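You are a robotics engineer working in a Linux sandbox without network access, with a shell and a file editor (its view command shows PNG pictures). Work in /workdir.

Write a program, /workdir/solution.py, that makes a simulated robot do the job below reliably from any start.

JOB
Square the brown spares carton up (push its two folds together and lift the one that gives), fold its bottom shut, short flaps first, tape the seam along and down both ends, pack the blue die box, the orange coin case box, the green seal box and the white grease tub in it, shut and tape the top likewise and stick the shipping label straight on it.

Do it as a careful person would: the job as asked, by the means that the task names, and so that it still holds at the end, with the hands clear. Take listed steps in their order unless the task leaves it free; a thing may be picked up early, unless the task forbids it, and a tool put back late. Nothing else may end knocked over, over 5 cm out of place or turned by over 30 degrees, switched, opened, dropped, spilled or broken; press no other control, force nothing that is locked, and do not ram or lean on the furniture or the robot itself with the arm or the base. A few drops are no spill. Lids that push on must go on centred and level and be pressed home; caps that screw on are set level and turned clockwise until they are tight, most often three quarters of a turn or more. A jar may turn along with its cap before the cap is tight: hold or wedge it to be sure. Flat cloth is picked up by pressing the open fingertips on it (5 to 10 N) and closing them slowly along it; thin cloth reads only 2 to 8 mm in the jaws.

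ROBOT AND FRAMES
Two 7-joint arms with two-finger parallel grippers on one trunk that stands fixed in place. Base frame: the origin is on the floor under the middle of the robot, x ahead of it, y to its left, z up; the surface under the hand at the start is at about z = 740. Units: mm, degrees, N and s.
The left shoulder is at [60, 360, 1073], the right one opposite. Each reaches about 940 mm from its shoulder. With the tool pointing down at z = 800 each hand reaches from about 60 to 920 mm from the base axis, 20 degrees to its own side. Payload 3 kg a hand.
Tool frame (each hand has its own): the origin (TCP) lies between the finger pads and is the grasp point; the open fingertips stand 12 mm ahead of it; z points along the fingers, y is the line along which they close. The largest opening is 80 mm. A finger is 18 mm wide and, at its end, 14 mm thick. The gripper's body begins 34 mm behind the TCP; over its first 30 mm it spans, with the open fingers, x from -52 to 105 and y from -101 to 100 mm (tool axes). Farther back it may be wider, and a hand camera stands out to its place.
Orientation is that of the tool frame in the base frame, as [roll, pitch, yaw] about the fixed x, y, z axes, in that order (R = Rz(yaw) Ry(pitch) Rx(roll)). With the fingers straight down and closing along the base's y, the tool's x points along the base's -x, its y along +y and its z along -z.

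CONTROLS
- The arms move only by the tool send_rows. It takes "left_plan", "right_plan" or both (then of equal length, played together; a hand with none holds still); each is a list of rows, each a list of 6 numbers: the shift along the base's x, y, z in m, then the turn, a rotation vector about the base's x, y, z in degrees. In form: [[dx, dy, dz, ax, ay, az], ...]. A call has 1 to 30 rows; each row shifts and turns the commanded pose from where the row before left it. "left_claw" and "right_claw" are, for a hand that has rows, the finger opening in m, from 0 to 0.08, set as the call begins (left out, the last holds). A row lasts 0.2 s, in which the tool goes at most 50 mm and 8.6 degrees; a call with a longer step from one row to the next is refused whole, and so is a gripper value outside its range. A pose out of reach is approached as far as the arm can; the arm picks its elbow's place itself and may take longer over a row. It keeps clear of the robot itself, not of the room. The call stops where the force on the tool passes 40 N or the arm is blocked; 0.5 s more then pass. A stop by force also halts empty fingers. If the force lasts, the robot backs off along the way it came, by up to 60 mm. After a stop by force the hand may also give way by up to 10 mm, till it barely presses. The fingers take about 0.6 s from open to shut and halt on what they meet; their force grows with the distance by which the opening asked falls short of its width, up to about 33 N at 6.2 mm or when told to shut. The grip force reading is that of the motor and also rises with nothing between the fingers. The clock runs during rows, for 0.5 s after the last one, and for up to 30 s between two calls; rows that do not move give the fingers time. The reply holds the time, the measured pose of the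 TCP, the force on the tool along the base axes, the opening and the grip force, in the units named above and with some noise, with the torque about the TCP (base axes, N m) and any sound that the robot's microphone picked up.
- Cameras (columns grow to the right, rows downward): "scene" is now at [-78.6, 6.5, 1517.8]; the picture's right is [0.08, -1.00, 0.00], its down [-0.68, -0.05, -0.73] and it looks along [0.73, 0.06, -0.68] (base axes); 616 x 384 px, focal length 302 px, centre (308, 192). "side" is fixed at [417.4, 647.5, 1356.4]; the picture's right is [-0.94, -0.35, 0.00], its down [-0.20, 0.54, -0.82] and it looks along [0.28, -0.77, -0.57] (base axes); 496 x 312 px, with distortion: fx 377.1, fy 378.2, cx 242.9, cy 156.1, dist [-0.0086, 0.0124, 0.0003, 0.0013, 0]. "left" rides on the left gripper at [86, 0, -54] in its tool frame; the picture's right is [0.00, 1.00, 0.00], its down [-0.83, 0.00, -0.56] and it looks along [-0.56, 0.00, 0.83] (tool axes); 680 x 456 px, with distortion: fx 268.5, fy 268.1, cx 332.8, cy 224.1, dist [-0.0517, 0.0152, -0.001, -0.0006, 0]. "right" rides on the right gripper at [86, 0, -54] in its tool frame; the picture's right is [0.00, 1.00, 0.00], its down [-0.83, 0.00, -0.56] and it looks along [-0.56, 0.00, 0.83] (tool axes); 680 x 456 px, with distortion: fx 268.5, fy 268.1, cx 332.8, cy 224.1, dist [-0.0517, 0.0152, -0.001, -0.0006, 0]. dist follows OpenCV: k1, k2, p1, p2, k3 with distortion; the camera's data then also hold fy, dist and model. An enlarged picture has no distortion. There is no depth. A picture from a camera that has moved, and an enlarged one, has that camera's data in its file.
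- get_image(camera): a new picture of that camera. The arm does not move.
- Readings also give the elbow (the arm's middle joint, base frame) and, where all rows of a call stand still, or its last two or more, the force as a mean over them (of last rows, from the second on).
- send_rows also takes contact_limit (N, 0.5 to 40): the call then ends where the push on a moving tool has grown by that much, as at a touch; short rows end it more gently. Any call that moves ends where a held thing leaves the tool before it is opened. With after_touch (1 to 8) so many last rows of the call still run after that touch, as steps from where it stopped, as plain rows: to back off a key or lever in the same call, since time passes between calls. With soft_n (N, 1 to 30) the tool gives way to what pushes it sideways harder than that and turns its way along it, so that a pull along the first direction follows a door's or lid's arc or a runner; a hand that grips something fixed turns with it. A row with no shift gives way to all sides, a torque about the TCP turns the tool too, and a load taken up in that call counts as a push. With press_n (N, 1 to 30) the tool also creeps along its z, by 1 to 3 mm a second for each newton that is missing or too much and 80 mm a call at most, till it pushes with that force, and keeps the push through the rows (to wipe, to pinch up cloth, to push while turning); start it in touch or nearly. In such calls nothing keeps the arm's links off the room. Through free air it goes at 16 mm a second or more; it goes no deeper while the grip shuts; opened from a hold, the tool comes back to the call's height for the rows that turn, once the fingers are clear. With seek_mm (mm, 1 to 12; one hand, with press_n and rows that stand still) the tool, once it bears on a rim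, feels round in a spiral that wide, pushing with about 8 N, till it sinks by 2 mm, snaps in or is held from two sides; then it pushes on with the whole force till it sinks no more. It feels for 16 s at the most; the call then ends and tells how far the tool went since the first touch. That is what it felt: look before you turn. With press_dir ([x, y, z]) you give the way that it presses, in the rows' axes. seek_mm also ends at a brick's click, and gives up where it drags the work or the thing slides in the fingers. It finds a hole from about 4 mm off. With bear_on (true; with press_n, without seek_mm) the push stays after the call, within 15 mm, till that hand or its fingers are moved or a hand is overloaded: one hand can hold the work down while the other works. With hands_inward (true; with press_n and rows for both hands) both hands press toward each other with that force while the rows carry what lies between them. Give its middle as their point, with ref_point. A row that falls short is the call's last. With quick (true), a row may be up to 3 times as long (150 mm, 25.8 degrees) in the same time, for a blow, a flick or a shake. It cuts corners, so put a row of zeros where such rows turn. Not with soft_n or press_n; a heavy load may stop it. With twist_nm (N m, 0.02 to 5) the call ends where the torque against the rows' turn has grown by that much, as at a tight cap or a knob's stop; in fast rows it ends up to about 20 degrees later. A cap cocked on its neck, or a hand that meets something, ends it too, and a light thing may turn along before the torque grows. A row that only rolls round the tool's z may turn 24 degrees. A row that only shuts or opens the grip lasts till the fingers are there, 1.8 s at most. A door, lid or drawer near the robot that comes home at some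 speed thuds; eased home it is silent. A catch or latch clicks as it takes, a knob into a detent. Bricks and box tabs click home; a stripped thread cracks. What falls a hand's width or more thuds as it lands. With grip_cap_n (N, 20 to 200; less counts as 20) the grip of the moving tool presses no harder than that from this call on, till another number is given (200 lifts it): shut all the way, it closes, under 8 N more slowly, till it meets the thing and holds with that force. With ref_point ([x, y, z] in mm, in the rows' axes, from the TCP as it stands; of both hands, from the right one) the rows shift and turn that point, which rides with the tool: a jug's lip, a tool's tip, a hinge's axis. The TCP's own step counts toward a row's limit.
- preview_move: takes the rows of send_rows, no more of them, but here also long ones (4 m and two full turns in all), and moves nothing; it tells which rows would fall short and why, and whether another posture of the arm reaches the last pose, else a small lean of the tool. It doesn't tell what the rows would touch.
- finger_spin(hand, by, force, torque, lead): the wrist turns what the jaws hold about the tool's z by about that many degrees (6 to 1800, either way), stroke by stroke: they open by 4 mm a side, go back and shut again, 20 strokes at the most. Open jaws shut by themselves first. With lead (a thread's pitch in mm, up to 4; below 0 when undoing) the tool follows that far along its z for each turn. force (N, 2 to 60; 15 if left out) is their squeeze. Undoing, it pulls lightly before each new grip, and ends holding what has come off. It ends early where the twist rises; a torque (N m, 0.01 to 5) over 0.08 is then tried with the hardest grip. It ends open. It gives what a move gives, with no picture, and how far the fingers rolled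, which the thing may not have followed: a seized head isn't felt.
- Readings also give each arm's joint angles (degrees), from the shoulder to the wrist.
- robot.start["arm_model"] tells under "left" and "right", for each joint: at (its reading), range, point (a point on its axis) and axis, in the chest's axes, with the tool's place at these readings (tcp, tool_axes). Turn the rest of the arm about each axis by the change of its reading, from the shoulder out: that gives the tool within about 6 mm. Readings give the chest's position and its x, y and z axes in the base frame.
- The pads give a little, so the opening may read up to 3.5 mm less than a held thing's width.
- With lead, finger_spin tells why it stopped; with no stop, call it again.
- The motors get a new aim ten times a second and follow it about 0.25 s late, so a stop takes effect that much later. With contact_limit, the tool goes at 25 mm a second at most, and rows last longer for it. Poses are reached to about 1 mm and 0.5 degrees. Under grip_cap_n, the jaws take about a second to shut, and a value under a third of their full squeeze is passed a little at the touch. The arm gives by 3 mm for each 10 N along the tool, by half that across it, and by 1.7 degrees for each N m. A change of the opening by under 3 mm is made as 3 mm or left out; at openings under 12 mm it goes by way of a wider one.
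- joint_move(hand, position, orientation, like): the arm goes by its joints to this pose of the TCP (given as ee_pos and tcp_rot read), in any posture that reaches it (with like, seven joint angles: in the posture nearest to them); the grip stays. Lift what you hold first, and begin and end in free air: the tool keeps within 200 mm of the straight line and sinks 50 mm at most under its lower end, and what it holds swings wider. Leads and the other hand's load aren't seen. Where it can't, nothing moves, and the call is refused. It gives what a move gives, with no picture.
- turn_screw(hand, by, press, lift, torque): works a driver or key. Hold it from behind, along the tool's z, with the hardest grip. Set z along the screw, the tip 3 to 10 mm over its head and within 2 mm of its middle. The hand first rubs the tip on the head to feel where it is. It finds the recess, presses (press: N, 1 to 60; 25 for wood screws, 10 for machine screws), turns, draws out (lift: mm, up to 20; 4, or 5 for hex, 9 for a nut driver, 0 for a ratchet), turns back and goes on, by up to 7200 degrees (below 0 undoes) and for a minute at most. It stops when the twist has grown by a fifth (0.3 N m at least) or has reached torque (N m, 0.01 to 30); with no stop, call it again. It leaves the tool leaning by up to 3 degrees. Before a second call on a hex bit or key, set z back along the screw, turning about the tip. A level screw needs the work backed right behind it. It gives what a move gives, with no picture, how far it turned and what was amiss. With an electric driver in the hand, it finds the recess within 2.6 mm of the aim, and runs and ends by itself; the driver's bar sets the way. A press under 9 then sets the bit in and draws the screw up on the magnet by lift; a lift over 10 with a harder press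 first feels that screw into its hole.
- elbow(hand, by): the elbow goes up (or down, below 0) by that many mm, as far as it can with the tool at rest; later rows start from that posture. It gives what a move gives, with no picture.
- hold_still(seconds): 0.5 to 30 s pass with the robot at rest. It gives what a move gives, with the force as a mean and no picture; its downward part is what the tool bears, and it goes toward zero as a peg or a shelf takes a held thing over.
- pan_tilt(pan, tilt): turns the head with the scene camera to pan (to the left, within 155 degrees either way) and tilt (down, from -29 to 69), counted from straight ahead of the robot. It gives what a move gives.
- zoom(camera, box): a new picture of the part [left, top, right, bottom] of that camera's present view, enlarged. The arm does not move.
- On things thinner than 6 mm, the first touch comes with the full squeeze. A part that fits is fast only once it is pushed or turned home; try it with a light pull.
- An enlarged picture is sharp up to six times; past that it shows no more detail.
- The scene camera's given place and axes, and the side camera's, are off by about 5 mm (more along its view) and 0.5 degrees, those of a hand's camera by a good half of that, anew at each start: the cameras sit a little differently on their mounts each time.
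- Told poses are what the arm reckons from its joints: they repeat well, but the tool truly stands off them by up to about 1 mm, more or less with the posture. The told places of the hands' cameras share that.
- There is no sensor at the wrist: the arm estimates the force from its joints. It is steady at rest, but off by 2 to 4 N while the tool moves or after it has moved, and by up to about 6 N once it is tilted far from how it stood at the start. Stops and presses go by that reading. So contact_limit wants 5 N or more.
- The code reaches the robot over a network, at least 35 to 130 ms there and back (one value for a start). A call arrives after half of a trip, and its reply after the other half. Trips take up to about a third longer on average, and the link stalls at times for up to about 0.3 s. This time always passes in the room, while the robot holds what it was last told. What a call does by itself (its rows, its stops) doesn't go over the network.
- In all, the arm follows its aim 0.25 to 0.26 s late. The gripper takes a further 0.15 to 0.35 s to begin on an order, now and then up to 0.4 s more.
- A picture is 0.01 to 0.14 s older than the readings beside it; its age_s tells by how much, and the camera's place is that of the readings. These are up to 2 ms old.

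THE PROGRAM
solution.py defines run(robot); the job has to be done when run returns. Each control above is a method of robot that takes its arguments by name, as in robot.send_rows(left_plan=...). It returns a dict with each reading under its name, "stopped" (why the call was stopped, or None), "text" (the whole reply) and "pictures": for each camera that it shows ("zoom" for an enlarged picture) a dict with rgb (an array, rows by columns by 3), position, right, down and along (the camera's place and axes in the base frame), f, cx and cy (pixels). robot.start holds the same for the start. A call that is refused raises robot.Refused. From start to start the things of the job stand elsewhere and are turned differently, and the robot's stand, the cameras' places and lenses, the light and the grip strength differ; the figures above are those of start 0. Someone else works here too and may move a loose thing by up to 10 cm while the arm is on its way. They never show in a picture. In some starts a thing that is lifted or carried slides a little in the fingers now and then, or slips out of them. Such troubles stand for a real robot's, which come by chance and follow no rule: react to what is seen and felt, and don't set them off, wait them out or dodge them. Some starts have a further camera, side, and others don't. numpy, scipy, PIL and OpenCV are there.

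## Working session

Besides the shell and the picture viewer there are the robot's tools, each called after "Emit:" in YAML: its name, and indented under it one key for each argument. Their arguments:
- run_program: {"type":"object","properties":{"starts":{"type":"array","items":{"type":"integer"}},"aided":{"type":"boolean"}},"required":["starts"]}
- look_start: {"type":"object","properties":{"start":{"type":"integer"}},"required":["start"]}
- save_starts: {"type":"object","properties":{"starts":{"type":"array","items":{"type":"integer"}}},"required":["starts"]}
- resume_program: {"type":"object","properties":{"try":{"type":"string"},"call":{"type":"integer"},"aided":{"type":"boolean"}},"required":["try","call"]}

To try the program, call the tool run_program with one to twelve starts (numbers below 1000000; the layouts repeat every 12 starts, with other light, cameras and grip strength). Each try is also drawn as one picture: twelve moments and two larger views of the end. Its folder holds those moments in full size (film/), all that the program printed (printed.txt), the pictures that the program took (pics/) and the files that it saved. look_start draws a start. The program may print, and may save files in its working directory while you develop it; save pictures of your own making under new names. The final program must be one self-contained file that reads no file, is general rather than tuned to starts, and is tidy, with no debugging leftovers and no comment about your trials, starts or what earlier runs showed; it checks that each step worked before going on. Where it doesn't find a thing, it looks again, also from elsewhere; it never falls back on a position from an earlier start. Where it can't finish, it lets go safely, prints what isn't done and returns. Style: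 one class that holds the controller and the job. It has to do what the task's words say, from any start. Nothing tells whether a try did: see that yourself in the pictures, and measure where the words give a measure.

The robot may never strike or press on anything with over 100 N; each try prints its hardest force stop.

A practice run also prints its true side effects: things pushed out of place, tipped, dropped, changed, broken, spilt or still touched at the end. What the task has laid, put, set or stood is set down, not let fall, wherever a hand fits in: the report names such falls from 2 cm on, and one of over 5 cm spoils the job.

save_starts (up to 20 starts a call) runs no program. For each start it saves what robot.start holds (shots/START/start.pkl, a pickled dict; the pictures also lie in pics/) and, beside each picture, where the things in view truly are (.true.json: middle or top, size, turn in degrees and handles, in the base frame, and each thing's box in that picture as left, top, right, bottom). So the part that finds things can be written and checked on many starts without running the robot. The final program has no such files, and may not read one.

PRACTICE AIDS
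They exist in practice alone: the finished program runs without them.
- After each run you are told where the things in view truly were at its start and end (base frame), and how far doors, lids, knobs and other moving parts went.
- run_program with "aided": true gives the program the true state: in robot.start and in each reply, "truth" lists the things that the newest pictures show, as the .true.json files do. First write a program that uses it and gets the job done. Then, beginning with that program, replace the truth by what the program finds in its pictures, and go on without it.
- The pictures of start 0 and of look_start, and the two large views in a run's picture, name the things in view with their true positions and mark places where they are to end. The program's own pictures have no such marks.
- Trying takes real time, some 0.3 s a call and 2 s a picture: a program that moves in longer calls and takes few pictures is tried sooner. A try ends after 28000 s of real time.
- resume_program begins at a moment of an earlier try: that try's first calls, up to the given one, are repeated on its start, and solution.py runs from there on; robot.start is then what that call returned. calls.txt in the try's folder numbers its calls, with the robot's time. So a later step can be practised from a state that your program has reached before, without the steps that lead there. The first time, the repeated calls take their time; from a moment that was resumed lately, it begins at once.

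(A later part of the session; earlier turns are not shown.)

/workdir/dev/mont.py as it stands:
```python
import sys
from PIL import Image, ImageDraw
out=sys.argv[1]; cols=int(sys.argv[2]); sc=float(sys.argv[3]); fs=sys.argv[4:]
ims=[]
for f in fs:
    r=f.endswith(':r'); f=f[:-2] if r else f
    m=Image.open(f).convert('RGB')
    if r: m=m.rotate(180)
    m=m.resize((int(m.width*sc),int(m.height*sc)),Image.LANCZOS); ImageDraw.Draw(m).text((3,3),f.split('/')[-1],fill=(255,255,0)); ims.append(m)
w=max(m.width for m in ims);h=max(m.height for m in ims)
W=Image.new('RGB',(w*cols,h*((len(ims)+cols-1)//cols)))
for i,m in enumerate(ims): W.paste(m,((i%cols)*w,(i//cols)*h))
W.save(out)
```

```bash
cd /workdir/v2; cat f_goods.py
```

```text
    # ------------------------------------------------------------------ goods

    def goods_in(self, views, colour, within):
        """One of the goods on the table: its point, yaw and size, or None. From two views it may lie on any side."""
        length, width, height = GOODS[colour]
        if colour == 'red':
            sizes = [GOODS[colour], (width, height, length)]
            fits = [self.search(views, colour, [colour], LID, [0], 500, within)]
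            if len(views) > 1 and fits[0][0] < 0.8:
                fits = [self.search(views, colour, [colour, 'white'], tub, range(-180, 180, 20), 100, within, 16) for tub in TUBS]
        else:
            sizes = [(length, width, height), (length, height, width), (width, height, length)]
            fits = [self.search(views, colour, [colour, 'white'], box(size), range(-90, 90, 20), 300, within, 18)
                    for size in sizes[:1 if len(views) == 1 else 3]]
        index = np.argmax([grade + 0.02 * (index == 0) for index, (grade, *_) in enumerate(fits)])
        grade, x, y, yaw = fits[index]
        self.last = [f[0] for f in fits]
        if grade > (0.72 if len(views) == 1 else 0.55):
            return SimpleNamespace(point=vec(x, y, TABLE), yaw=yaw, size=sizes[index], flat=index == 0,
                                   round=colour == 'red' and index == 0)
        return None

    def see_goods(self, colour, spots=None, hand='left'):
        """Finds one of the goods, near where it was last if it has been seen before."""
        last, views = self.goods.get(colour), []

        def within(point):
            near = np.linalg.norm((point - last.point)[:2]) < 130 * (len(views) + 0.2) if last else -300 < point[1] < 420
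            return self.on_table(point) and near

        def finder(view):
            views.insert(0, view)
            upright = self.goods_in([view], colour, within) if last is None or last.flat else None
            return upright or (self.goods_in(views[:2], colour, within) if len(views) > 1 else None)

        if spots is None:
            above = vec(min(last.point[0] - 30, 690), last.point[1], TABLE + 230)
            spots = [None, above + vec(0, 60 * HANDS[hand], 0), above + vec(-40, -60 * HANDS[hand], 20), above + vec(-60, 90, 80)]
        self.goods[colour] = self.find(NAMES[colour], hand, spots, finder)
        return self.goods[colour]

    def obstacles(self, but=None):
        """The feeder, the leaflet, the carton and the other goods, as blocks on the table."""
        fold, way = self.label
        things = [SimpleNamespace(point=at_height(fold + 34 * way, TABLE), yaw=bearing(way), size=(146, 122, 76)),
                  SimpleNamespace(point=vec(self.edge + 520, -180, TABLE), yaw=0, size=(200, 600, 270))]
        if self.carton_block:
            offset, size = self.carton_block
            things.append(SimpleNamespace(point=self.mid + offset * self.along, yaw=self.yaw, size=size))
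        return things + [thing for colour, thing in self.goods.items() if colour != but]

    def has_room(self, colour, point, camera, tilt, opening=80, roll=0):
        points = np.vstack([HAND, fingers(opening)]) @ tilted(camera, tilt, roll).T + point
        return not hits(points, self.obstacles(colour), 4) and points[:, 2].min() > TABLE + 1

    def make_way(self, hand):
        """Draws the other hand aside, unless it is there already."""
        other, = set(HANDS) - {hand}
        if HANDS[other] * self.aim[other][0][1] < 380:
            self.rise(other, TABLE + 200)
            self.swing(other, vec(600, 460 * HANDS[other], TABLE + 300), 180)

    def hover(self, hand, colour, plan):
        """Goes above the pose that plan makes of one of the goods, till a new look leaves that pose unchanged."""
        pose = plan(self.goods[colour])
        for _ in range(4):
            if pose is None:
                break
            old_pose, old = pose, self.goods[colour]
            self.make_way(hand)
            self.rise(hand, TABLE + 150)
            self.swing(hand, at_height(pose.point, max(pose.point[2] + 85, TABLE + 150)), pose.camera, pose.tilt, pose.roll, claw=80)
            self.go(hand, (pose.point + 85 * Z, None), rest=1)
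            new = self.see_goods(colour, hand=hand)
            turned = 0 if new.round else wrap(new.yaw - old.yaw, 180)
            if np.linalg.norm(new.point - old.point) < 4 and abs(turned) < 4 and new.size == old.size:
                pose.point, pose.camera = pose.point + new.point - old.point, pose.camera + turned
            else:
                pose = plan(new)
            if pose and np.linalg.norm(pose.point - old_pose.point) < 25 and abs(pose.camera - old_pose.camera) < 25:
                self.swing(hand, pose.point + 85 * Z, pose.camera, pose.tilt, pose.roll)
                return pose
        return None

    def pick(self, hand, colour, plan):
        """Takes one of the goods by the grasp that plan makes of it, and returns that grasp.

        Returns None, with the hand empty and raised, if there is no grasp or it has failed.
        """
        grasp = self.hover(hand, colour, plan)
        if grasp is None:
            return None
        self.go(hand, (grasp.point + 42 * Z, None, 20), claw=grasp.opening)
        self.go(hand, (grasp.point, None, 5), contact_limit=12, rest=1)
        if np.linalg.norm(self.pose(hand)[0] - grasp.point) < 6 and abs(self.grip(hand, 0, grip_cap_n=200) - grasp.width) < 5:
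            self.load, self.dropped = (hand, colour), False
            return grasp
        self.grip(hand, 80)
        self.rise(hand, TABLE + 150)
        self.see_goods(colour, hand=hand)
        return None

    def rise(self, hand, z):
        point = self.aim[hand][0]
        return point[2] >= z or self.go(hand, (point + min(20, z - point[2]) * Z, None, 10), (at_height(point, z), None))

    def lower(self, hand, point, opening):
        """Lowers what the hand holds till it rests, at point or on something above it, and lets go."""
        for limit in (7, 11):
            slow = at_height(point, min(point[2] + 16, self.aim[hand][0][2]))
            self.go(hand, (slow, None, 5), (point - 4 * Z, None, 3), contact_limit=limit, rest=1)
            if self.dropped or self.pose(hand)[0][2] < point[2] + 12:
                break
        self.grip(hand, opening)
        self.load = None

    def lost(self, hand, colour):
        """Whether what the hand held has slipped out; if so, it is taken to lie below the hand."""
        if self.opening(hand) > 20 and not self.dropped:
            return False
        self.load, self.dropped = None, False
        self.goods[colour].point, self.goods[colour].flat = at_height(self.pose(hand)[0], TABLE), False
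        self.grip(hand, 80)
        return True

    def wish(self, hand, colour):
        """Where the left hand parks one of the goods, and where the right hand passes it on."""
        return vec(self.edge + 85, PARKING[colour] if hand == 'left' else 90, TABLE)

    def free_places(self, colour, wish):
        """Places on the bare table with room for one of the goods, nearest to wish first."""
        bare = evidence(self.overview, 'table')
        others = self.obstacles(colour)
        places = block(self.edge + vec(85, 60, 120, 150, 175), np.arange(60, 620, 10), (TABLE,))
        for place in sorted(places, key=lambda p: np.linalg.norm((p - wish) * (1.5, 1, 0))):
            area = cloud((-42, 42), (-38, 38), (1, 1)) + place
            clutter = place[1] > 380 and np.mean(sample(self.overview, bare, area) < 0) > 0.3
            if (wish[1] < PARKING_FROM or place[1] >= PARKING_FROM) and not clutter and not hits(area, others, 0):
                yield place

    def parking_grasp(self, hand, colour, thing, wish):
        """The easiest way for a hand to take one of the goods and to stand it near wish, turned for packing."""
        length, width, height = thing.size
        square = WORK_YAW - 90 if not PACKING[colour][0] else WORK_YAW
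        if thing.round:
            grips = [(0, camera, width, 0) for camera in range(-60, 405, 15)]
        else:
            grips = [(abs(skew) + 25 * (side % 2), thing.yaw + 90 * side + skew, thing.size[1 - side % 2], square + 90 * side)
                     for side in range(-3, 7) for skew in (0, -18, 18) if side % 2 == 0 or length < 72 and not skew]
        options = [(cost + 1.2 * tilt + 0.15 * abs(camera - 190), camera, tilt, across, ending)
                   for cost, camera, across, ending in grips for tilt in (0, 15, 30, 45)]
        places = None
        for _, camera, tilt, across, ending in sorted(options):
            point = thing.point + max(height - 16, 17.5 + 3 * (tilt > 0)) * Z
            opening = min(80, across + 28)
            if not (self.reaches(hand, point, camera, tilt) and self.has_room(colour, point, camera, tilt, opening)):
                continue
            places = places or list(itertools.islice(self.free_places(colour, wish), 60))[::4]
            endings = [camera, 180, 90, 0, 360] if thing.round else sorted(ending + 180 * np.arange(-4, 4), key=lambda e: abs(e - camera))
            for place, end in itertools.product(places, endings):
                goal = at_height(place, point[2])
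                if self.reaches(hand, goal, end, tilt) and self.has_room(colour, goal, end, tilt, min(80, across + 14)):
                    return SimpleNamespace(point=point, camera=camera, tilt=tilt, roll=0, width=across, opening=opening, goal=goal, end=end)
        return None

    def sliding_touch(self, hand, colour, thing):
        """A way to slide one of the goods under the shut fingertips to where it can be gripped."""
        length, width, height = thing.size
        others = self.obstacles(colour)
        outline = drum(0, 0, 24, (1,)) if thing.round else cloud((-length / 2, length / 2), (-width / 2, width / 2), (1, 1))
        outline = outline @ turn(Z, thing.yaw).T + thing.point
        postures = sorted(itertools.product(range(-45, 405, 15), (0, 15, -15, 30, -28, 45), (0, -15, 15, -28, 28)),
                          key=lambda p: 0.15 * abs(p[0] - 190) + abs(p[1]) + abs(p[2]))
        for distance, direction in itertools.product((70, 100, 45), (180, 155, 205, 130, 230, 105, 255, 270, 90)):
            offset = distance * heading(direction)
            moved = SimpleNamespace(**{**vars(thing), 'point': thing.point + offset})
            if (moved.point[0] < self.edge + 50 or any(hits(outline + offset * share, others, 3) for share in (0.4, 0.7, 1))
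                    or not any(self.parking_grasp(other, colour, moved, self.wish(other, colour)) for other in HANDS)):
                continue
            for camera, tilt, roll in postures:
                tips = block((-9, 9), (-14, 14), (12,)) @ tilted(camera, tilt, roll).T
                lowest = tips[tips[:, 2] < tips[:, 2].min() + 0.1].mean(axis=0)
                point = thing.point + (height - 3) * Z - 5 * heading(direction) - lowest
                if all(self.reaches(hand, p, camera, tilt, roll) and self.has_room(colour, p, camera, tilt, 0, roll)
                       for p in (point, point + offset / 2, point + offset)):
                    return SimpleNamespace(point=point, camera=camera, tilt=tilt, roll=roll, offset=offset)
        return None

    def slide_goods(self, hand, colour):
        """Draws one of the goods out of a tight spot; returns False if this hand has no way to."""
        if self.sliding_touch(hand, colour, self.goods[colour]) is None:
            return False
        touch = self.hover(hand, colour, lambda thing: self.sliding_touch(hand, colour, thing))
        if touch:
            self.go(hand, (touch.point + 40 * Z, None, 20), (touch.point + 10 * Z, None, 10), claw=0)
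            if self.go(hand, (touch.point, None, 2), (touch.point + touch.offset, None, 6), rest=1):
                self.goods[colour].point = self.goods[colour].point + touch.offset
            self.rise(hand, TABLE + 150)
            self.grip(hand, 80)
            self.see_goods(colour, hand=hand)
        return True

    def carry_height(self, colour, grasp):
        """The least lift at which the hand and its load pass over everything on the way."""
        load = cloud((-45, 45), (-45, 45), (0, 0))
        for lift in (30, 58, 95):
            for share in np.linspace(0, 1, 14):
                point = grasp.point + (grasp.goal - grasp.point) * share + lift * Z
                camera = grasp.camera + (grasp.end - grasp.camera) * share
                points = np.vstack([HAND @ tilted(camera, grasp.tilt).T + point, load + at_height(point, TABLE + lift - 8)])
                if hits(points, self.obstacles(colour), 6):
                    break
            else:
                break
        return lift

    def shift_goods(self, hand, colour, wish):
        """Stands one of the goods near wish; returns False if this hand has no way to take it."""
        def plan(thing):
            return self.parking_grasp(hand, colour, thing, wish)

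        if plan(self.goods[colour]) is None:
            return False
        grasp = self.pick(hand, colour, plan)
        if grasp:
            lift = self.carry_height(colour, grasp) * Z
            if self.rise(hand, (grasp.point + lift)[2]) or not self.dropped:
                self.swing(hand, grasp.goal + lift, grasp.end, grasp.tilt, step=35)
            if not self.lost(hand, colour):
                self.lower(hand, grasp.goal, min(80, grasp.width + 14))
                self.goods[colour].point = at_height(grasp.goal, TABLE)
            self.go(hand, (self.aim[hand][0] + 30 * Z, None, 15), (at_height(self.aim[hand][0], TABLE + 150), None), rest=2)
            self.see_goods(colour, hand=hand)
        return True

    def clear_goods(self):
        """Stands the goods in a row on the left, out of the way of the hands that work on the carton."""
        def carry(hand, colour):
            return self.shift_goods(hand, colour, self.wish(hand, colour))

        for _ in range(18):
            waiting = sorted((colour for colour, thing in self.goods.items() if thing.point[1] < PARKING_FROM - 15),
                             key=lambda colour: -self.goods[colour].point[1])
            if not waiting:
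                return
            for means, hand in itertools.product((carry, self.slide_goods), HANDS):
                if any(means(hand, colour) for colour in waiting if hand == 'left' or self.goods[colour].point[1] < 60):
                    break
            else:
                raise RuntimeError('neither hand can take the ' + NAMES[waiting[0]])
        raise RuntimeError('the goods cannot be moved aside')

    def packing_grasp(self, colour, thing):
        """The grasp that packing needs, with the camera on the right, or None if the thing does not allow it."""
        long_side, tilt, _, off, depth, _ = PACKING[colour]
        ideal = 270 + WORK_YAW
        camera = ideal if thing.round else ideal + wrap(thing.yaw + 90 * long_side - ideal, 180)
        point = thing.point + (thing.size[2] - depth) * Z + off * heading(camera)
        if thing.size[2] < 52 and self.reaches('left', point, camera, tilt) and self.has_room(colour, point, camera, tilt):
            return SimpleNamespace(point=point, camera=camera, tilt=tilt, roll=0, width=thing.size[0 if long_side else 1], opening=80)

    def in_carton(self, view, colour):
        """Where one of the goods lies in the carton (along the seam, to the left of it), or None."""
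        base = self.packed_height.get(PACKING[colour][5], 0)
        z = FLOOR + base + GOODS[colour][2]
        for point in blobs(view, evidence(view, colour), z, 250):
            u, v = (point - self.mid) @ self.along, (point - self.mid) @ self.across
            if abs(u) < LENGTH / 2 - 10 and abs(v) < WIDTH / 2:
                return u, v
        return None

    def pack_one(self, colour):
        """Lays one of the goods in its place in the carton; returns whether it is seen to be in there."""
        _, tilt, slot, off, depth, below = PACKING[colour]
        if self.packing_grasp(colour, self.goods[colour]) is None:
            self.need(self.shift_goods('left', colour, vec(self.edge + 85, 400, TABLE)), 'cannot take the ' + NAMES[colour])
            return False
        grasp = self.pick('left', colour, lambda thing: self.packing_grasp(colour, thing))
        if grasp is None:
            return False
        height = self.goods[colour].size[2]
        goal = at_height(self.mid + (slot - off) * self.across, FLOOR + self.packed_height.get(below, 0) + height - depth)
        level = RIM_UPRIGHT + FLAP + 30
        rotation = tilted(270 + self.yaw, tilt)
        self.go('left', (grasp.point + 20 * Z, None, 10), (grasp.point + 65 * Z, None),
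                (at_height(self.mid + 230 * self.across, level), rotation), (at_height(goal, level), None), step=35, rest=1)
        if not self.lost('left', colour):
            self.go('left', (at_height(goal, level - 35), None, 15))
            self.goods[colour].point = at_height(goal, TABLE)
            self.lower('left', goal, min(80, grasp.width + 14))
            self.go('left', (at_height(self.aim['left'][0], level - 40), None, 12))
        self.go('left', (at_height(self.aim['left'][0], level + 40), None))
        self.go('left', (at_height(self.mid + 25 * self.across, level + 40), rotation), claw=80, rest=2)
        packed = self.in_carton(self.look('left'), colour)
        self.shift('left', 330 * self.across)
        if packed is None:
            self.see_goods(colour)
            return False
        self.packed_height[colour] = height if np.hypot(packed[0], packed[1] - slot) < 35 else 0
        del self.goods[colour]
        return True

    def pack(self):
        for colour in PACKING:
            for _ in range(6):
                if self.pack_one(colour):
                    break
            else:
                raise RuntimeError(f'the {NAMES[colour]} does not get into the carton')
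        self.see_standing(RIM_UPRIGHT, 0, min(self.flaps))
```

```bash
cd /workdir/v2; cat g_label.py truth.py; cat mk
```

```text
    # ------------------------------------------------------------------ label

    def push_aside(self):
        """Slides the shut carton to the right, to give the hand room in front of the feeder."""
        rotation = frame(-sin(40) * self.across - cos(40) * Z, self.across)
        target = vec(self.edge + WORK_INSET + 5, WORK_Y - 110, TABLE)
        start = at_height(self.mid + self.across * (WIDTH / 2 + 32), TABLE + 60)
        finish = at_height(target + self.across * (WIDTH / 2 + 17), start[2])
        self.go('left', (start + 130 * Z, rotation), (start, None, 25), (start - 15 * self.across, None, 5),
                (finish, None, 14), (finish + 30 * self.across + 20 * Z, None, 20),
                (finish + 60 * self.across + 150 * Z, None), claw=80)
        self.mid = target

    @staticmethod
    def label_pose(fold, way, tilt, skew, back=0.0):
        """The hand's pose when the label's stiff end rises by tilt from the line at fold."""
        slope = way * cos(tilt) - Z * sin(tilt)
        side = np.cross(Z, way)
        rotation = frame(slope * cos(skew) + side * sin(skew), side)
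        return fold - slope * 29 - rotation[:, 2] * back, rotation

    def see_label(self):
        above = vec(min(self.label[0][0] - 60, 720), self.label[0][1], TABLE + 260)
        self.label = self.find('label', 'left', [above, above + vec(-50, 70, 50), above + vec(-20, -70, 50)], self.label_in)
        fold, way = self.label
        return fold, way, max(0.0, bearing(fold - SHOULDERS['left']) + 30 - bearing(way))

    def lay_label(self, top):
        """Draws the label from its feeder by the free end and lays it beside the tape, along the seam."""
        fold, way, skew = self.see_label()
        point, rotation = self.label_pose(fold - 100 * way, way, 32, skew)
        carton = SimpleNamespace(point=self.mid, yaw=self.yaw, size=(LENGTH + 8, WIDTH + 8, top - TABLE))
        if any(hits(HAND @ rotation.T + point + ahead * way, [carton], 22) for ahead in (0, 50, 100)):
            self.home('right')
            self.push_aside()
            self.see_standing(RIM_UPRIGHT, 90, 90)
            fold, way, skew = self.see_label()
        self.home('right')

        def held(point, direction, tilt, back=0.0):
            return self.label_pose(point, direction, tilt, skew, back)

        self.go('left', held(fold - 40 * way + 90 * Z, way, 32), held(fold - 35 * way, way, 32), (*held(fold, way, 32), 6), claw=60)
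        self.grip('left', 0, grip_cap_n=200)
        self.go('left', held(fold - 15 * way + 5 * Z, way, 32), held(fold - 70 * way + 25 * Z, way, 32), step=6)
        u = self.along
        place = at_height(self.mid + LABEL_ASIDE * self.across - LABEL_FOLD * u, top)
        self.go('left', held(at_height(fold - 100 * way, top + 110), way, 32), held(place + 29 * u + 100 * Z, u, 35), step=25, rest=3)
        self.go('left', *[held(place + ahead * u + above * Z, u, tilt) for ahead, above, tilt in
                          ((29, 64, 35), (27, 56, 35), (17, 45, 38), (8, 30, 44), (2, 14, 50), (0, 2, 53))], step=3, spin=3, rest=2)
        self.grip('left', 14)
        self.go('left', held(place + 2 * Z, u, 53, 60), step=4, rest=1)

    def label_on_carton(self, views, top):
        """The label's middle and its angle to the seam, if it lies on the carton."""
        grade, x, y, yaw = self.search(views, 'white', ['white'], label(top), range(-90, 90, 15), 2500,
                                       lambda point: np.linalg.norm((point - self.mid)[:2]) < 110)
        return (vec(x, y, top), wrap(yaw - self.yaw, 180)) if grade > 0.7 else None

    def press_label(self, middle, angle):
        """Dabs the label down with both fingertips, from one end to the other."""
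        path = []
        for ahead in (45, 15, -15, -45):
            point = middle + ahead * heading(self.yaw + angle) + 10 * Z
            path += [(point + 9 * Z, None, 12), (point, None, 3), (point, None), (point + 9 * Z, None, 6)]
        self.go('left', (self.aim['left'][0] + 200 * self.across + 60 * Z, None))
        self.go('right', (path[0][0] + 50 * Z, tilted(180 + self.yaw + angle, 0)), *path, (path[-1][0] + 60 * Z, None), claw=36)

    def stick_label(self):
        top = RIM_UPRIGHT + BOARD
        for _ in range(3):
            self.lay_label(top)
            found = self.label_on_carton(self.watch(top + 40), top)
            if found:
                self.press_label(*found)
                self.need(abs(found[1]) < 10, f'the label is {found[1]:.0f} degrees askew')
                return
        raise RuntimeError('the label is not on the carton')

    # ------------------------------------------------------------------ the job

    def square_up(self):
        """Brings the flat carton to the work place, opens it and stands it up with its bottom flaps on top."""
        for _ in range(6):
            above = vec(min(self.mid[0] - 40, 700), self.mid[1] - 60, TABLE + 290)
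            self.see_flat([above, above + vec(-50, -90, 40), above + vec(-50, 90, 40)])
            if np.linalg.norm(self.mid - vec(self.edge + WORK_INSET, WORK_Y - 10, TABLE)) > 22 or abs(self.yaw + 90) > 7:
                self.drag_flat()
                continue
            self.open_flat()
            lean = self.see_carton(self.watch(TABLE + 200), tube, (0,), (8,))
            if lean is not None and abs(lean[0]) < 20:
                break
        else:
            raise RuntimeError('the carton does not open')
        self.carton_block = None

    def stand_carton(self):
        self.stand_up()
        self.see_standing(RIM_INVERTED)
        self.centre_carton(RIM_INVERTED)

    def centre_carton(self, rim):
        """Brings the open carton to the work place."""
        for _ in range(4):
            self.swing_round()
            self.see_standing(rim)
            if np.linalg.norm(self.mid - vec(self.edge + WORK_INSET, WORK_Y, TABLE)) < 25 and abs(self.yaw - WORK_YAW) < 8:
                return
        raise RuntimeError('the carton does not come to the work place')

    def shut(self, rim):
        """Folds the upper flaps, short ones first, and leaves the left hand holding them down."""
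        for _ in range(3):
            before = self.mid
            self.fold_short_flaps(rim)
            self.see_standing(rim, 90, min(self.flaps))
            if np.linalg.norm(self.mid - before) < 20 and self.fold_long_flaps(rim):
                return
            self.see_standing(rim, 90, 0)
        raise RuntimeError('the flaps do not fold')

    def pass_gun(self, top):
        """Takes the gun, rolls it over the seam and lays it back."""
        for _ in range(4):
            self.take_gun()
            try:
                self.lay_tape(top)
            except RuntimeError:
                self.draw_back('right')
            if self.holds_gun():
                return self.put_gun_back()
        raise RuntimeError('the tape gun keeps slipping out')

    def tape(self, rim):
        """Tapes the seam that the left hand holds down, till the tape has been heard to run and is seen."""
        self.taped = set()
        for attempt in range(3):
            if attempt:
                self.see_standing(rim, 90, 60)
                self.need(self.fold_long_flaps(rim), 'the long flaps jam')
            self.pass_gun(rim + BOARD)
            self.see_standing(rim, 90, 90)
            if self.tape_seen(rim + BOARD) and len(self.taped) == 4:
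                return
        raise RuntimeError('the tape does not go on')

    def set_upright(self):
        self.turn_over()
        self.see_standing(RIM_UPRIGHT)
        self.spread_long_flaps()
        self.see_standing(RIM_UPRIGHT, 0, -60)

    def steps(self):
        return [('look round', self.survey),
                ('move the goods aside', self.clear_goods),
                ('square the carton up', self.square_up),
                ('stand the carton up', self.stand_carton),
                ('fold the bottom shut', lambda: self.shut(RIM_INVERTED)),
                ('tape the bottom', lambda: self.tape(RIM_INVERTED)),
                ('turn the carton upright', self.set_upright),
                ('pack the goods', self.pack),
                ('fold the top shut', lambda: self.shut(RIM_UPRIGHT)),
                ('tape the top', lambda: self.tape(RIM_UPRIGHT)),
                ('stick the label on', self.stick_label)]

    def let_go(self):
        """Sets down what a hand still holds."""
        hand, thing = self.load or (None, None)
        if thing == 'gun':
            self.put_gun_back()
        elif thing:
            self.go(hand, (at_height(self.aim[hand][0], TABLE + 16), None, 5), contact_limit=7)
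            self.grip(hand, 80)

    def work(self):
        steps = self.steps()
        try:
            while steps:
                steps[0][1]()
                steps.pop(0)
        except (RuntimeError, self.robot.Refused) as error:
            print(f'Stopped because {error}. Not done: ' + '; '.join(name for name, _ in steps))
        try:
            self.let_go()
            self.home(*HANDS)
        except (RuntimeError, self.robot.Refused) as error:
            print(f'The hands are not clear because {error}.')

_log=open('log.txt','w')
def say(*a):
    _log.write(' '.join(str(x) for x in a)+'\n'); _log.flush()
np.set_printoptions(precision=1,suppress=True,linewidth=200)
KNOWN=('time:','chest','head pan','left joints allow','right joints allow','stops so far','heard')+tuple(h+k for h in('left_','right_') for k in('ee_pos','tcp_rot','ft_force','moment','grip_width','grasp_force','joint angles','elbow:','mean force'))
import sys
class Dev(CartonJob):
    loud=True
    def __init__(s,robot):
        s.T={}; s.n=0; s.cams={}; super().__init__(robot); s.take(robot.start)
    def take(s,d):
        for c,p in (d.get('pictures') or {}).items(): s.cams[c]=p
        for x in d.get('truth') or []: s.T[x['name'].replace('brown spares ','')]=dict(x,t=s.n)
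    def call(s,name,**kw):
        s.n+=1; d=super().call(name,**kw); s.take(d)
        if name not in('get_image','zoom','preview_move'):
            odd=[l for l in d['text'].split('\n') if not l.startswith(KNOWN)]
            if (odd or d['stopped']) and 'as much as was asked' not in str(odd): say('   !!',s.n,str(odd or d['stopped'])[:200])
        return d
    def move(s,paths,**kw):
        k=len(s.heard); ok=super().move(paths,**kw)
        if s.loud or not ok:
            f=sys._getframe(1)
            while f.f_code.co_name in('go','shift','grip'): f=f.f_back
            o=[]
            for h in paths:
                e=s.pose(h)[0]-s.aim[h][0]; o.append(f"{h[0]}{s.pose(h)[0].round().astype(int)}"+(f" e{e}" if np.abs(e).max()>2 else '')+(f" F{s.force(h).round().astype(int)}" if np.abs(s.force(h)).max()>3.5 else '')+f" w{s.opening(h):.0f}")
            say(f"#{s.n} {s.state['time']:.0f}s {f.f_code.co_name[:12]}",*o,s.heard[k:].replace('heard: ',''))
        return ok
    def q(s,*hs):
        for h in hs or HANDS: say('   q',h,np.round(s.state[h+'_joint angles']).astype(int))
    def pic(s,c='scene'): return s.call('get_image',camera=c)['pictures'][c]
    def peek(s,c,P,r):
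        if c in HANDS:
            p,R=s.pose(c); A=R@np.column_stack([[0,1,0],[-.828,0,-.561],[-.561,0,.828]]); k=dict(position=p+R@vec(86,0,-54),right=A[:,0],down=A[:,1],along=A[:,2],f=268.5,cx=332.8,cy=224.1); W,H=680,456
        else:
            k=s.cams.get(c) or s.pic(c); H,W=k['rgb'].shape[:2]
        d=np.array(P,float)-k['position']; z=d@k['along']; u=k['cx']+k['f']*(d@k['right'])/z; v=k['cy']+k['f']*(d@k['down'])/z
        half=min(W/2,k['f']*r/z); hh=half*H/W; u=np.clip(u,half,W-half); v=np.clip(v,hh,H-hh)
        return s.call('zoom',camera=c,box=[int(u-half),int(v-hh),int(u+half),int(v+hh)])
    def tell(s):
        t=s.T.get('carton',{}); say('   carton',t.get('centre'),'yaw',t.get('yaw'),'tilt',t.get('tilt'),t.get('t'),'|',' '.join(f"{''.join(w[0] for w in n.split()[1:])}={x['now']:.0f}"+('' if x['t']>=s.n-1 else '?') for n,x in sorted(s.T.items(),key=lambda kv:kv[0].split()[::-1]) if 'now' in x and abs(x['now'])>1.5 and n!='carton back wall'))
    NM={'blue':'blue die box','orange':'orange coin case box','green':'green seal box','red':'white grease tub'}
    def fresh(s,name):
        t=s.T.get(name); return t if t and t['t']>=s.n-1 else None
    def see_goods(s,colour,*a,**k):
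        g=super().see_goods(colour,*a,**k); t=s.fresh(s.NM[colour])
        say('  see',colour,g.point[:2],'%.0f'%g.yaw,'' if g.flat else g.size,'g',*['%.2f'%x for x in s.last],*(['err',(g.point-t['centre'])[:2],'%.0f'%wrap(g.yaw-t['yaw'],180)*(colour!='red'),'tilt %s'%t['tilt'] if t['tilt'] else ''] if t else [])); return g
    def see_flat(s,*a):
        super().see_flat(*a); t=s.fresh('carton'); say('  flat',s.mid[:2],'%.1f'%s.yaw,*(['err',(s.mid-t['centre'])[:2],'%.1f'%wrap(s.yaw-t['yaw'],180)] if t else []))
    def label_in(s,view):
        r=super().label_in(view); t=s.fresh('shipping label')
        if r and t: say('  label',r[0],'%.1f'%bearing(r[1]),'err',r[0]+19*r[1]-t['centre'],'%.1f'%wrap(bearing(r[1])-t['yaw']-90,180))
        return r
    def label_on_carton(s,*a):
        r=super().label_on_carton(*a); t=s.fresh('shipping label')
        if r: say('  label on: u %.0f v %.0f angle %.1f'%((r[0]-s.mid)@s.along,(r[0]-s.mid)@s.across,r[1]),t and (r[0]-t['centre'],wrap(t['yaw']+90-s.yaw,180),t['tilt'],t['foot_top_z']))
        return r
    def see_carton(s,views,shape,*a):
        r=super().see_carton(views,shape,*a); t=s.fresh('carton'); o=[]
        if t:
            f=at_height(t['centre'],TABLE); y=s.yaw+wrap(t['yaw']-s.yaw,180); d=s.mid-f
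            o=['err u %.1f v %.1f yaw %.1f'%(d@heading(y),abs(d@heading(y+90))-76.7*(shape is not tube),s.yaw-y)]
        say('  carton',s.mid[:2],'%.1f'%s.yaw,r and np.array(r),'grade %.2f'%s.last,*o)
        if t: s.tell()
        return r
    def see_gun(s,*a):
        p,y=super().see_gun(*a); t=s.fresh('red tape gun')
        say('  gun',p[:2],'%.1f'%y,'g%.2f'%s.last,*(['err',(p-GUN_GRIP*heading(t['yaw'])-t['handles'][0])[:2],'%.1f'%wrap(y-t['yaw'])] if t else [])); return p,y
    def handle_in_hand(j):
        super().handle_in_hand(); t=j.fresh('red tape gun'); o=[]
        if t:
            p,R=j.pose('right'); h=R.T@(vec(*t['handles'][0])-p); c=R.T@(vec(*t['centre'])-p); d=np.degrees(np.arctan2(c[2]-h[2],h[0]-c[0])); o=['true %.1f'%d,h-turn(Y,d)@vec(GUN_GRIP,0,0)]
        say('  in hand %.1f'%j.gun_droop,j.gun_shift,*o)
    def listen(s,k):
        n=s.heard.count('rip'); r=super().listen(k); say('  listen',k,n,r)
        if k=='near end': s.q('right')
        return r
    def tape_seen(s,*a):
        r=super().tape_seen(*a); say('  cover',r,np.round(np.array(s.last)*100).tolist()); return r
    def in_carton(s,view,c):
        r=super().in_carton(view,c); t=s.fresh(s.NM[c]); d=t and vec(*t['centre'])-s.mid
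        say('  in carton',c,r and np.array(r),t and (vec(d@s.along,d@s.across),t['foot_top_z'],t['tilt'],round(wrap(t['yaw']-s.yaw,180)))); return r
import pickle,base64,traceback
def work(robot,first=0,last=99,state=None,loud=True):
    j=Dev(robot); j.loud=loud
    if state: vars(j).update(pickle.loads(base64.b64decode(state)))
    if state and first<8 and first!=5: j.overview=j.look('left')
    try:
        for i,(name,step) in list(enumerate(j.steps()))[first:last+1]:
            pickle.dump({k:v for k,v in vars(j).items() if k not in('robot','state','overview','views','T','cams','loud')},open(f'cp{i}.pkl','wb'))
            say(f'== {i} {name} @{j.n} {j.state["time"]:.0f}s'); step()
        j.home(*HANDS); say('== done',j.state['time'])
    except Exception:
        say(traceback.format_exc()[-700:]); j.pic()
    return j
#!/bin/sh
cd /workdir/v2; cat a_*.py b_*.py $(ls c_*.py 2>/dev/null) d_*.py $(ls e_*.py f_*.py g_*.py 2>/dev/null) truth.py "$@" > ../solution.py; python3 -m pyflakes ../solution.py 2>/dev/null; python3 -c "import ast;ast.parse(open('../solution.py').read())"
```

```bash
cd /workdir; dev/lg 056_start12 10 all | cut -c1-220; ls runs/056_start12*/ runs/056_start12*/pics | tail -40
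```

```text
== 10 stick the label on @316 717s
#317 719s swing l[ 720  263 1000] w80 
  label [820.2 261.5 815. ] -5.1 err [ 0.1 -0.1  0. ] -0.1
#319 722s home r[ 521 -491 1080] w80 
#320 726s lay_label l[797 264 830] F[ 2  0 -4] w60 
#321 729s lay_label l[797 264 830] F[ 3 -1 -4] w0 
#322 732s lay_label l[727 270 855] F[ 1  0 -5] w0 
#323 737s lay_label l[646 -71 965] F[ 1  0 -5] w0 
#325 745s lay_label l[623 -67 873] w0 
#326 747s lay_label l[624 -67 873] w14 
#327 751s lay_label l[588 -88 915] w14 
#328 754s home l[ 522  270 1080] w80 r[ 521 -490 1080] w80 
#329 757s home l[632  77 972] w80 r[ 632 -293  973] w80 
#332 759s swing l[720 262 999] w80 
#334 761s swing l[ 669  332 1049] w80 
#336 763s swing l[ 699  191 1050] w80 
)
RuntimeError: cannot find the label
291_left.json
291_left.png
295_left.json
295_left.png
296_right.json
296_right.png
304_left.json
304_left.png
305_right.json
305_right.png
316_right.json
316_right.png
318_right.json
318_right.png
327_right.json
327_right.png
349_right.json
349_right.png
356_right.json
356_right.png
361_left.json
361_left.png
362_right.json
362_right.png
365_right.json
365_right.png
367_left.json
367_left.png
380_left.json
380_left.png
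381_right.json
381_right.png
383_left.json
383_left.png
385_left.json
385_left.png
387_left.json
387_left.png
388_scene.json
388_scene.png
```

```bash
cd /workdir; dev/lg 056_start23 5 all | cut -c1-220; ls runs/056_start23*/pics | tail -8
```

```text
== 5 tape the bottom @116 254s
#117 258s swing r[ 720 -559  921] w80 
  gun [ 777.2 -536.9] 33.9 g0.92 err [-2.9  0.7] -0.1
#119 260s swing r[ 777 -536  830] F[-2  1  4] w80 
  gun [ 773.7 -541.4] 33.1 g0.72 err [-6.4 -3.8] -0.9
#121 262s grip_gun r[ 776 -539  815] w52 
#122 265s grip_gun r[ 777 -539  770] w52 
#123 266s grip_gun r[ 776 -540  770] w22 
#124 268s rise r[ 776 -539  800] F[-1  2 -4] w22 
#125 270s swing r[ 700 -480  810] w22 
#126 272s lay_tape r[ 700 -449 1000] w22 
#127 276s roll r[ 831 -162 1167] F[-1 -1 -5] w22 
#129 278s draw_back r[ 846 -166 1182] F[-2  1 -5] w22 
#130 279s draw_back r[ 846 -165 1283] F[ 0 -1 -6] w22 
#131 284s lay_gun r[ 640 -450 1040] F[-1  1 -4] w22 
_back()
RuntimeError: the gun is not seen in the hand
149_right.json
149_right.png
158_right.json
158_right.png
163_right.json
163_right.png
164_scene.json
164_scene.png
```

```bash
cd /workdir; rm -f /tmp/m.png; d=$(ls -d runs/056_start23*); python3 dev/mont.py /tmp/m.png 2 1 $d/pics/149_right.png $d/pics/158_right.png $d/pics/163_right.png $d/pics/164_scene.png; rm -f /tmp/m2.png; d=$(ls -d runs/056_start12*); ls $d $d/film; python3 dev/mont.py /tmp/m2.png 2 1 $d/pics/367_left.png $d/pics/380_left.png $d/pics/381_right.png $d/pics/388_scene.png
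```

```text
runs/056_start12:
calls.txt
cp0.pkl
cp1.pkl
cp10.pkl
cp2.pkl
cp3.pkl
cp4.pkl
cp5.pkl
cp6.pkl
cp7.pkl
cp8.pkl
cp9.pkl
film
film.png
log.txt
pics
printed.txt
solution.py

runs/056_start12/film:
00_0s.png
01_35s.png
02_60s.png
03_95s.png
04_125s.png
05_190s.png
06_245s.png
07_343s.png
08_428s.png
09_593s.png
10_696s.png
11_763s.png
```

View /tmp/m.png

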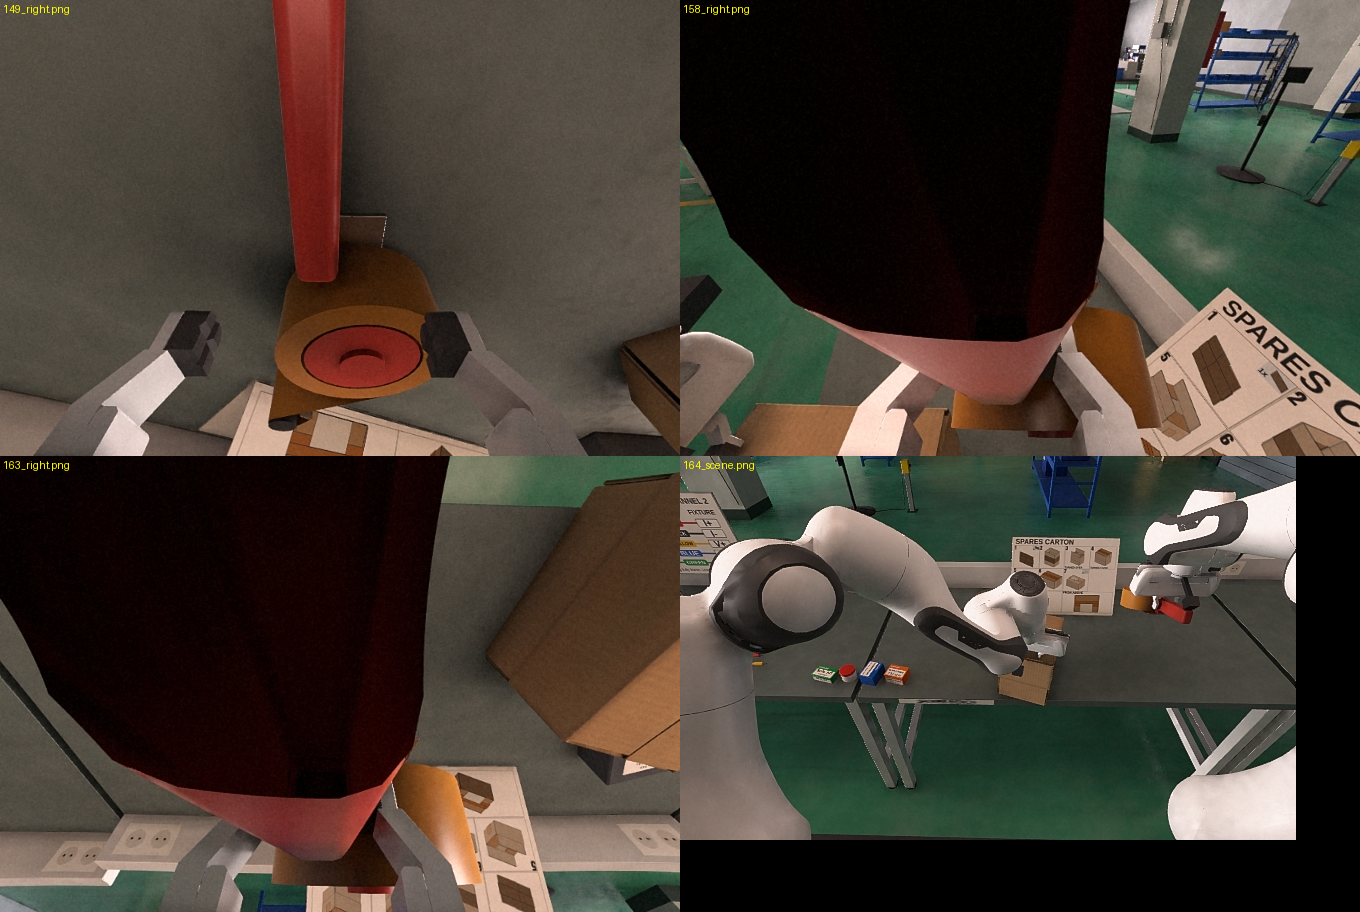

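View /tmp/m2.png

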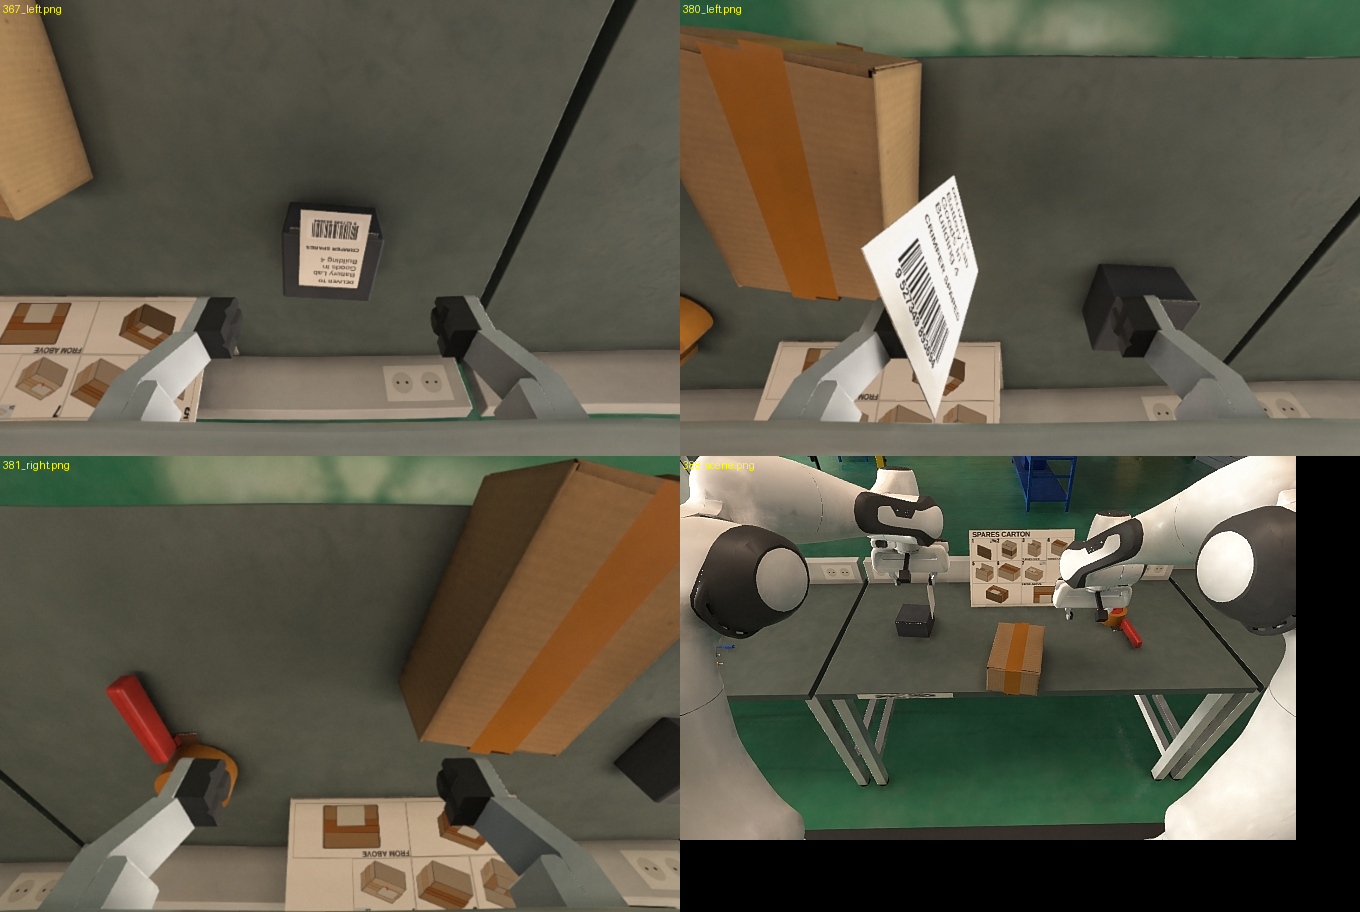

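```bash
cd /workdir; dev/lg 056_start21 7 all | cut -c1-200 | tail -75
```

```text
  in carton orange [-5.8 18.4] (array([-1.1, 22.2]), [743.0, 781.0], 3, 90)
#252 538s pack_one l[735 232 988] w80 
#253 541s swing l[632 536 888] w80 
#254 542s hover l[632 536 841] w80 
  see green [638.4 562. ] -104  g 1.00 err [-0.6 -1. ] -0 
#256 544s swing l[633 538 841] w80 
#257 545s pick l[632 538 798] w80 
#258 547s pick l[633 538 755] w80 
#259 550s pick l[633 538 755] w44 
#260 555s pack_one l[ 651 -111  948] w44 
#261 556s pack_one l[ 651 -111  912] e[-0.5 -1.1 -2.2] w44 
#262 563s lower l[ 651 -112  795] w44 
#263 564s lower l[ 651 -112  794] w59 
#264 567s pack_one l[ 651 -111  909] w59 
#265 568s pack_one l[ 651 -111  989] w59 
#266 569s pack_one l[657 -87 990] w80 
  in carton green [-3.1 23.4] (array([ 0.4, 24.7]), [778.0, 807.0], 3, 90)
#268 571s pack_one l[736 232 989] w80 
#269 574s swing l[639 479 890] w80 
#270 575s hover l[639 478 843] w80 
  see red [636.9 476.3] 5  g 0.99 err [-0.1 -1.7]  
#272 576s swing l[638 477 843] w80 
#273 578s pick l[638 476 800] w80 
#274 580s pick l[637 477 758] w80 
#275 582s pick l[637 477 758] w45 
   !! 276 ['stopped in row 15 (left hand): the held thing left the tool
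#276 586s pack_one l[700 147 936] w0 thud
#277 588s lost l[699 147 936] w80 
#278 589s pack_one l[699 147 989] w80 
#279 591s pack_one l[657 -88 990] w80 
  in carton red None (array([ -4.1, 452. ]), [740.0, 778.0], 180, -6)
#281 594s pack_one l[736 232 990] w80 
#283 597s swing l[670 207 970] w80 
  see red [753.3 327. ] -135  g 0.75 0.69 err [-1.7 -1. ]  tilt 180
#285 601s swing l[754 327 890] w80 
#286 602s hover l[754 327 843] w80 
#288 605s swing l[690 387 970] w80 
  see red [754.  325.7] -146  g 0.90 0.83 err [-1.  -2.3]  tilt 180
#290 609s swing l[754 326 843] w80 
#291 611s pick l[754 326 800] w80 
#292 613s pick l[754 326 758] w80 
#293 615s pick l[754 326 758] w47 
   !! 294 ['stopped in row 8 (left hand): the held thing left the tool
#294 617s pack_one l[733 236 877] w18 
#295 620s lost l[733 236 876] w80 
#296 621s pack_one l[734 236 989] w80 
#297 623s pack_one l[656 -87 989] w80 
  in carton red None (array([-37.3, 398.5]), [740.0, 778.0], 180, -20)
#299 626s pack_one l[735 232 990] w80 
#301 629s swing l[690 295 970] w80 
#303 631s swing l[650 175 990] w80 
  see red [707.9 283.4] -181  g 0.86 0.83 err [-2.1 -0.6]  tilt 180
#305 635s swing l[708 284 890] w80 
#306 636s hover l[708 283 843] w80 
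#308 639s swing l[678 343 970] w80 
  see red [709.2 282.2] -182  g 0.89 0.78 err [-0.8 -1.8]  tilt 180
#310 643s swing l[709 282 844] w80 
#311 644s pick l[710 281 801] w80 
#312 647s pick l[709 282 758] w80 
#313 649s pick l[709 282 758] w47 
#314 653s pack_one l[ 640 -155  950] w47 
#315 654s pack_one l[ 640 -156  915] w47 
#316 661s lower l[ 640 -156  805] w47 
#317 662s lower l[ 640 -156  805] w62 
#318 665s pack_one l[ 640 -156  909] w62 
#319 666s pack_one l[ 641 -155  990] w62 
#320 667s pack_one l[656 -88 989] w80 
  in carton red None (array([  0.7, -43.3]), [784.0, 826.0], 176, -20)
#322 669s pack_one l[736 232 989] w80 
#324 673s swing l[610 -95 970] w80 
#326 675s swing l[ 570 -215  990] w80 
#328 677s swing l[ 550  -65 1050] w80 
  see red [ 850.7 -527.6] 0  g 0.72 err [ 209.7 -373.6]  tilt 176
Traceback (most recent call last):
RuntimeError: cannot take the grease tub
```

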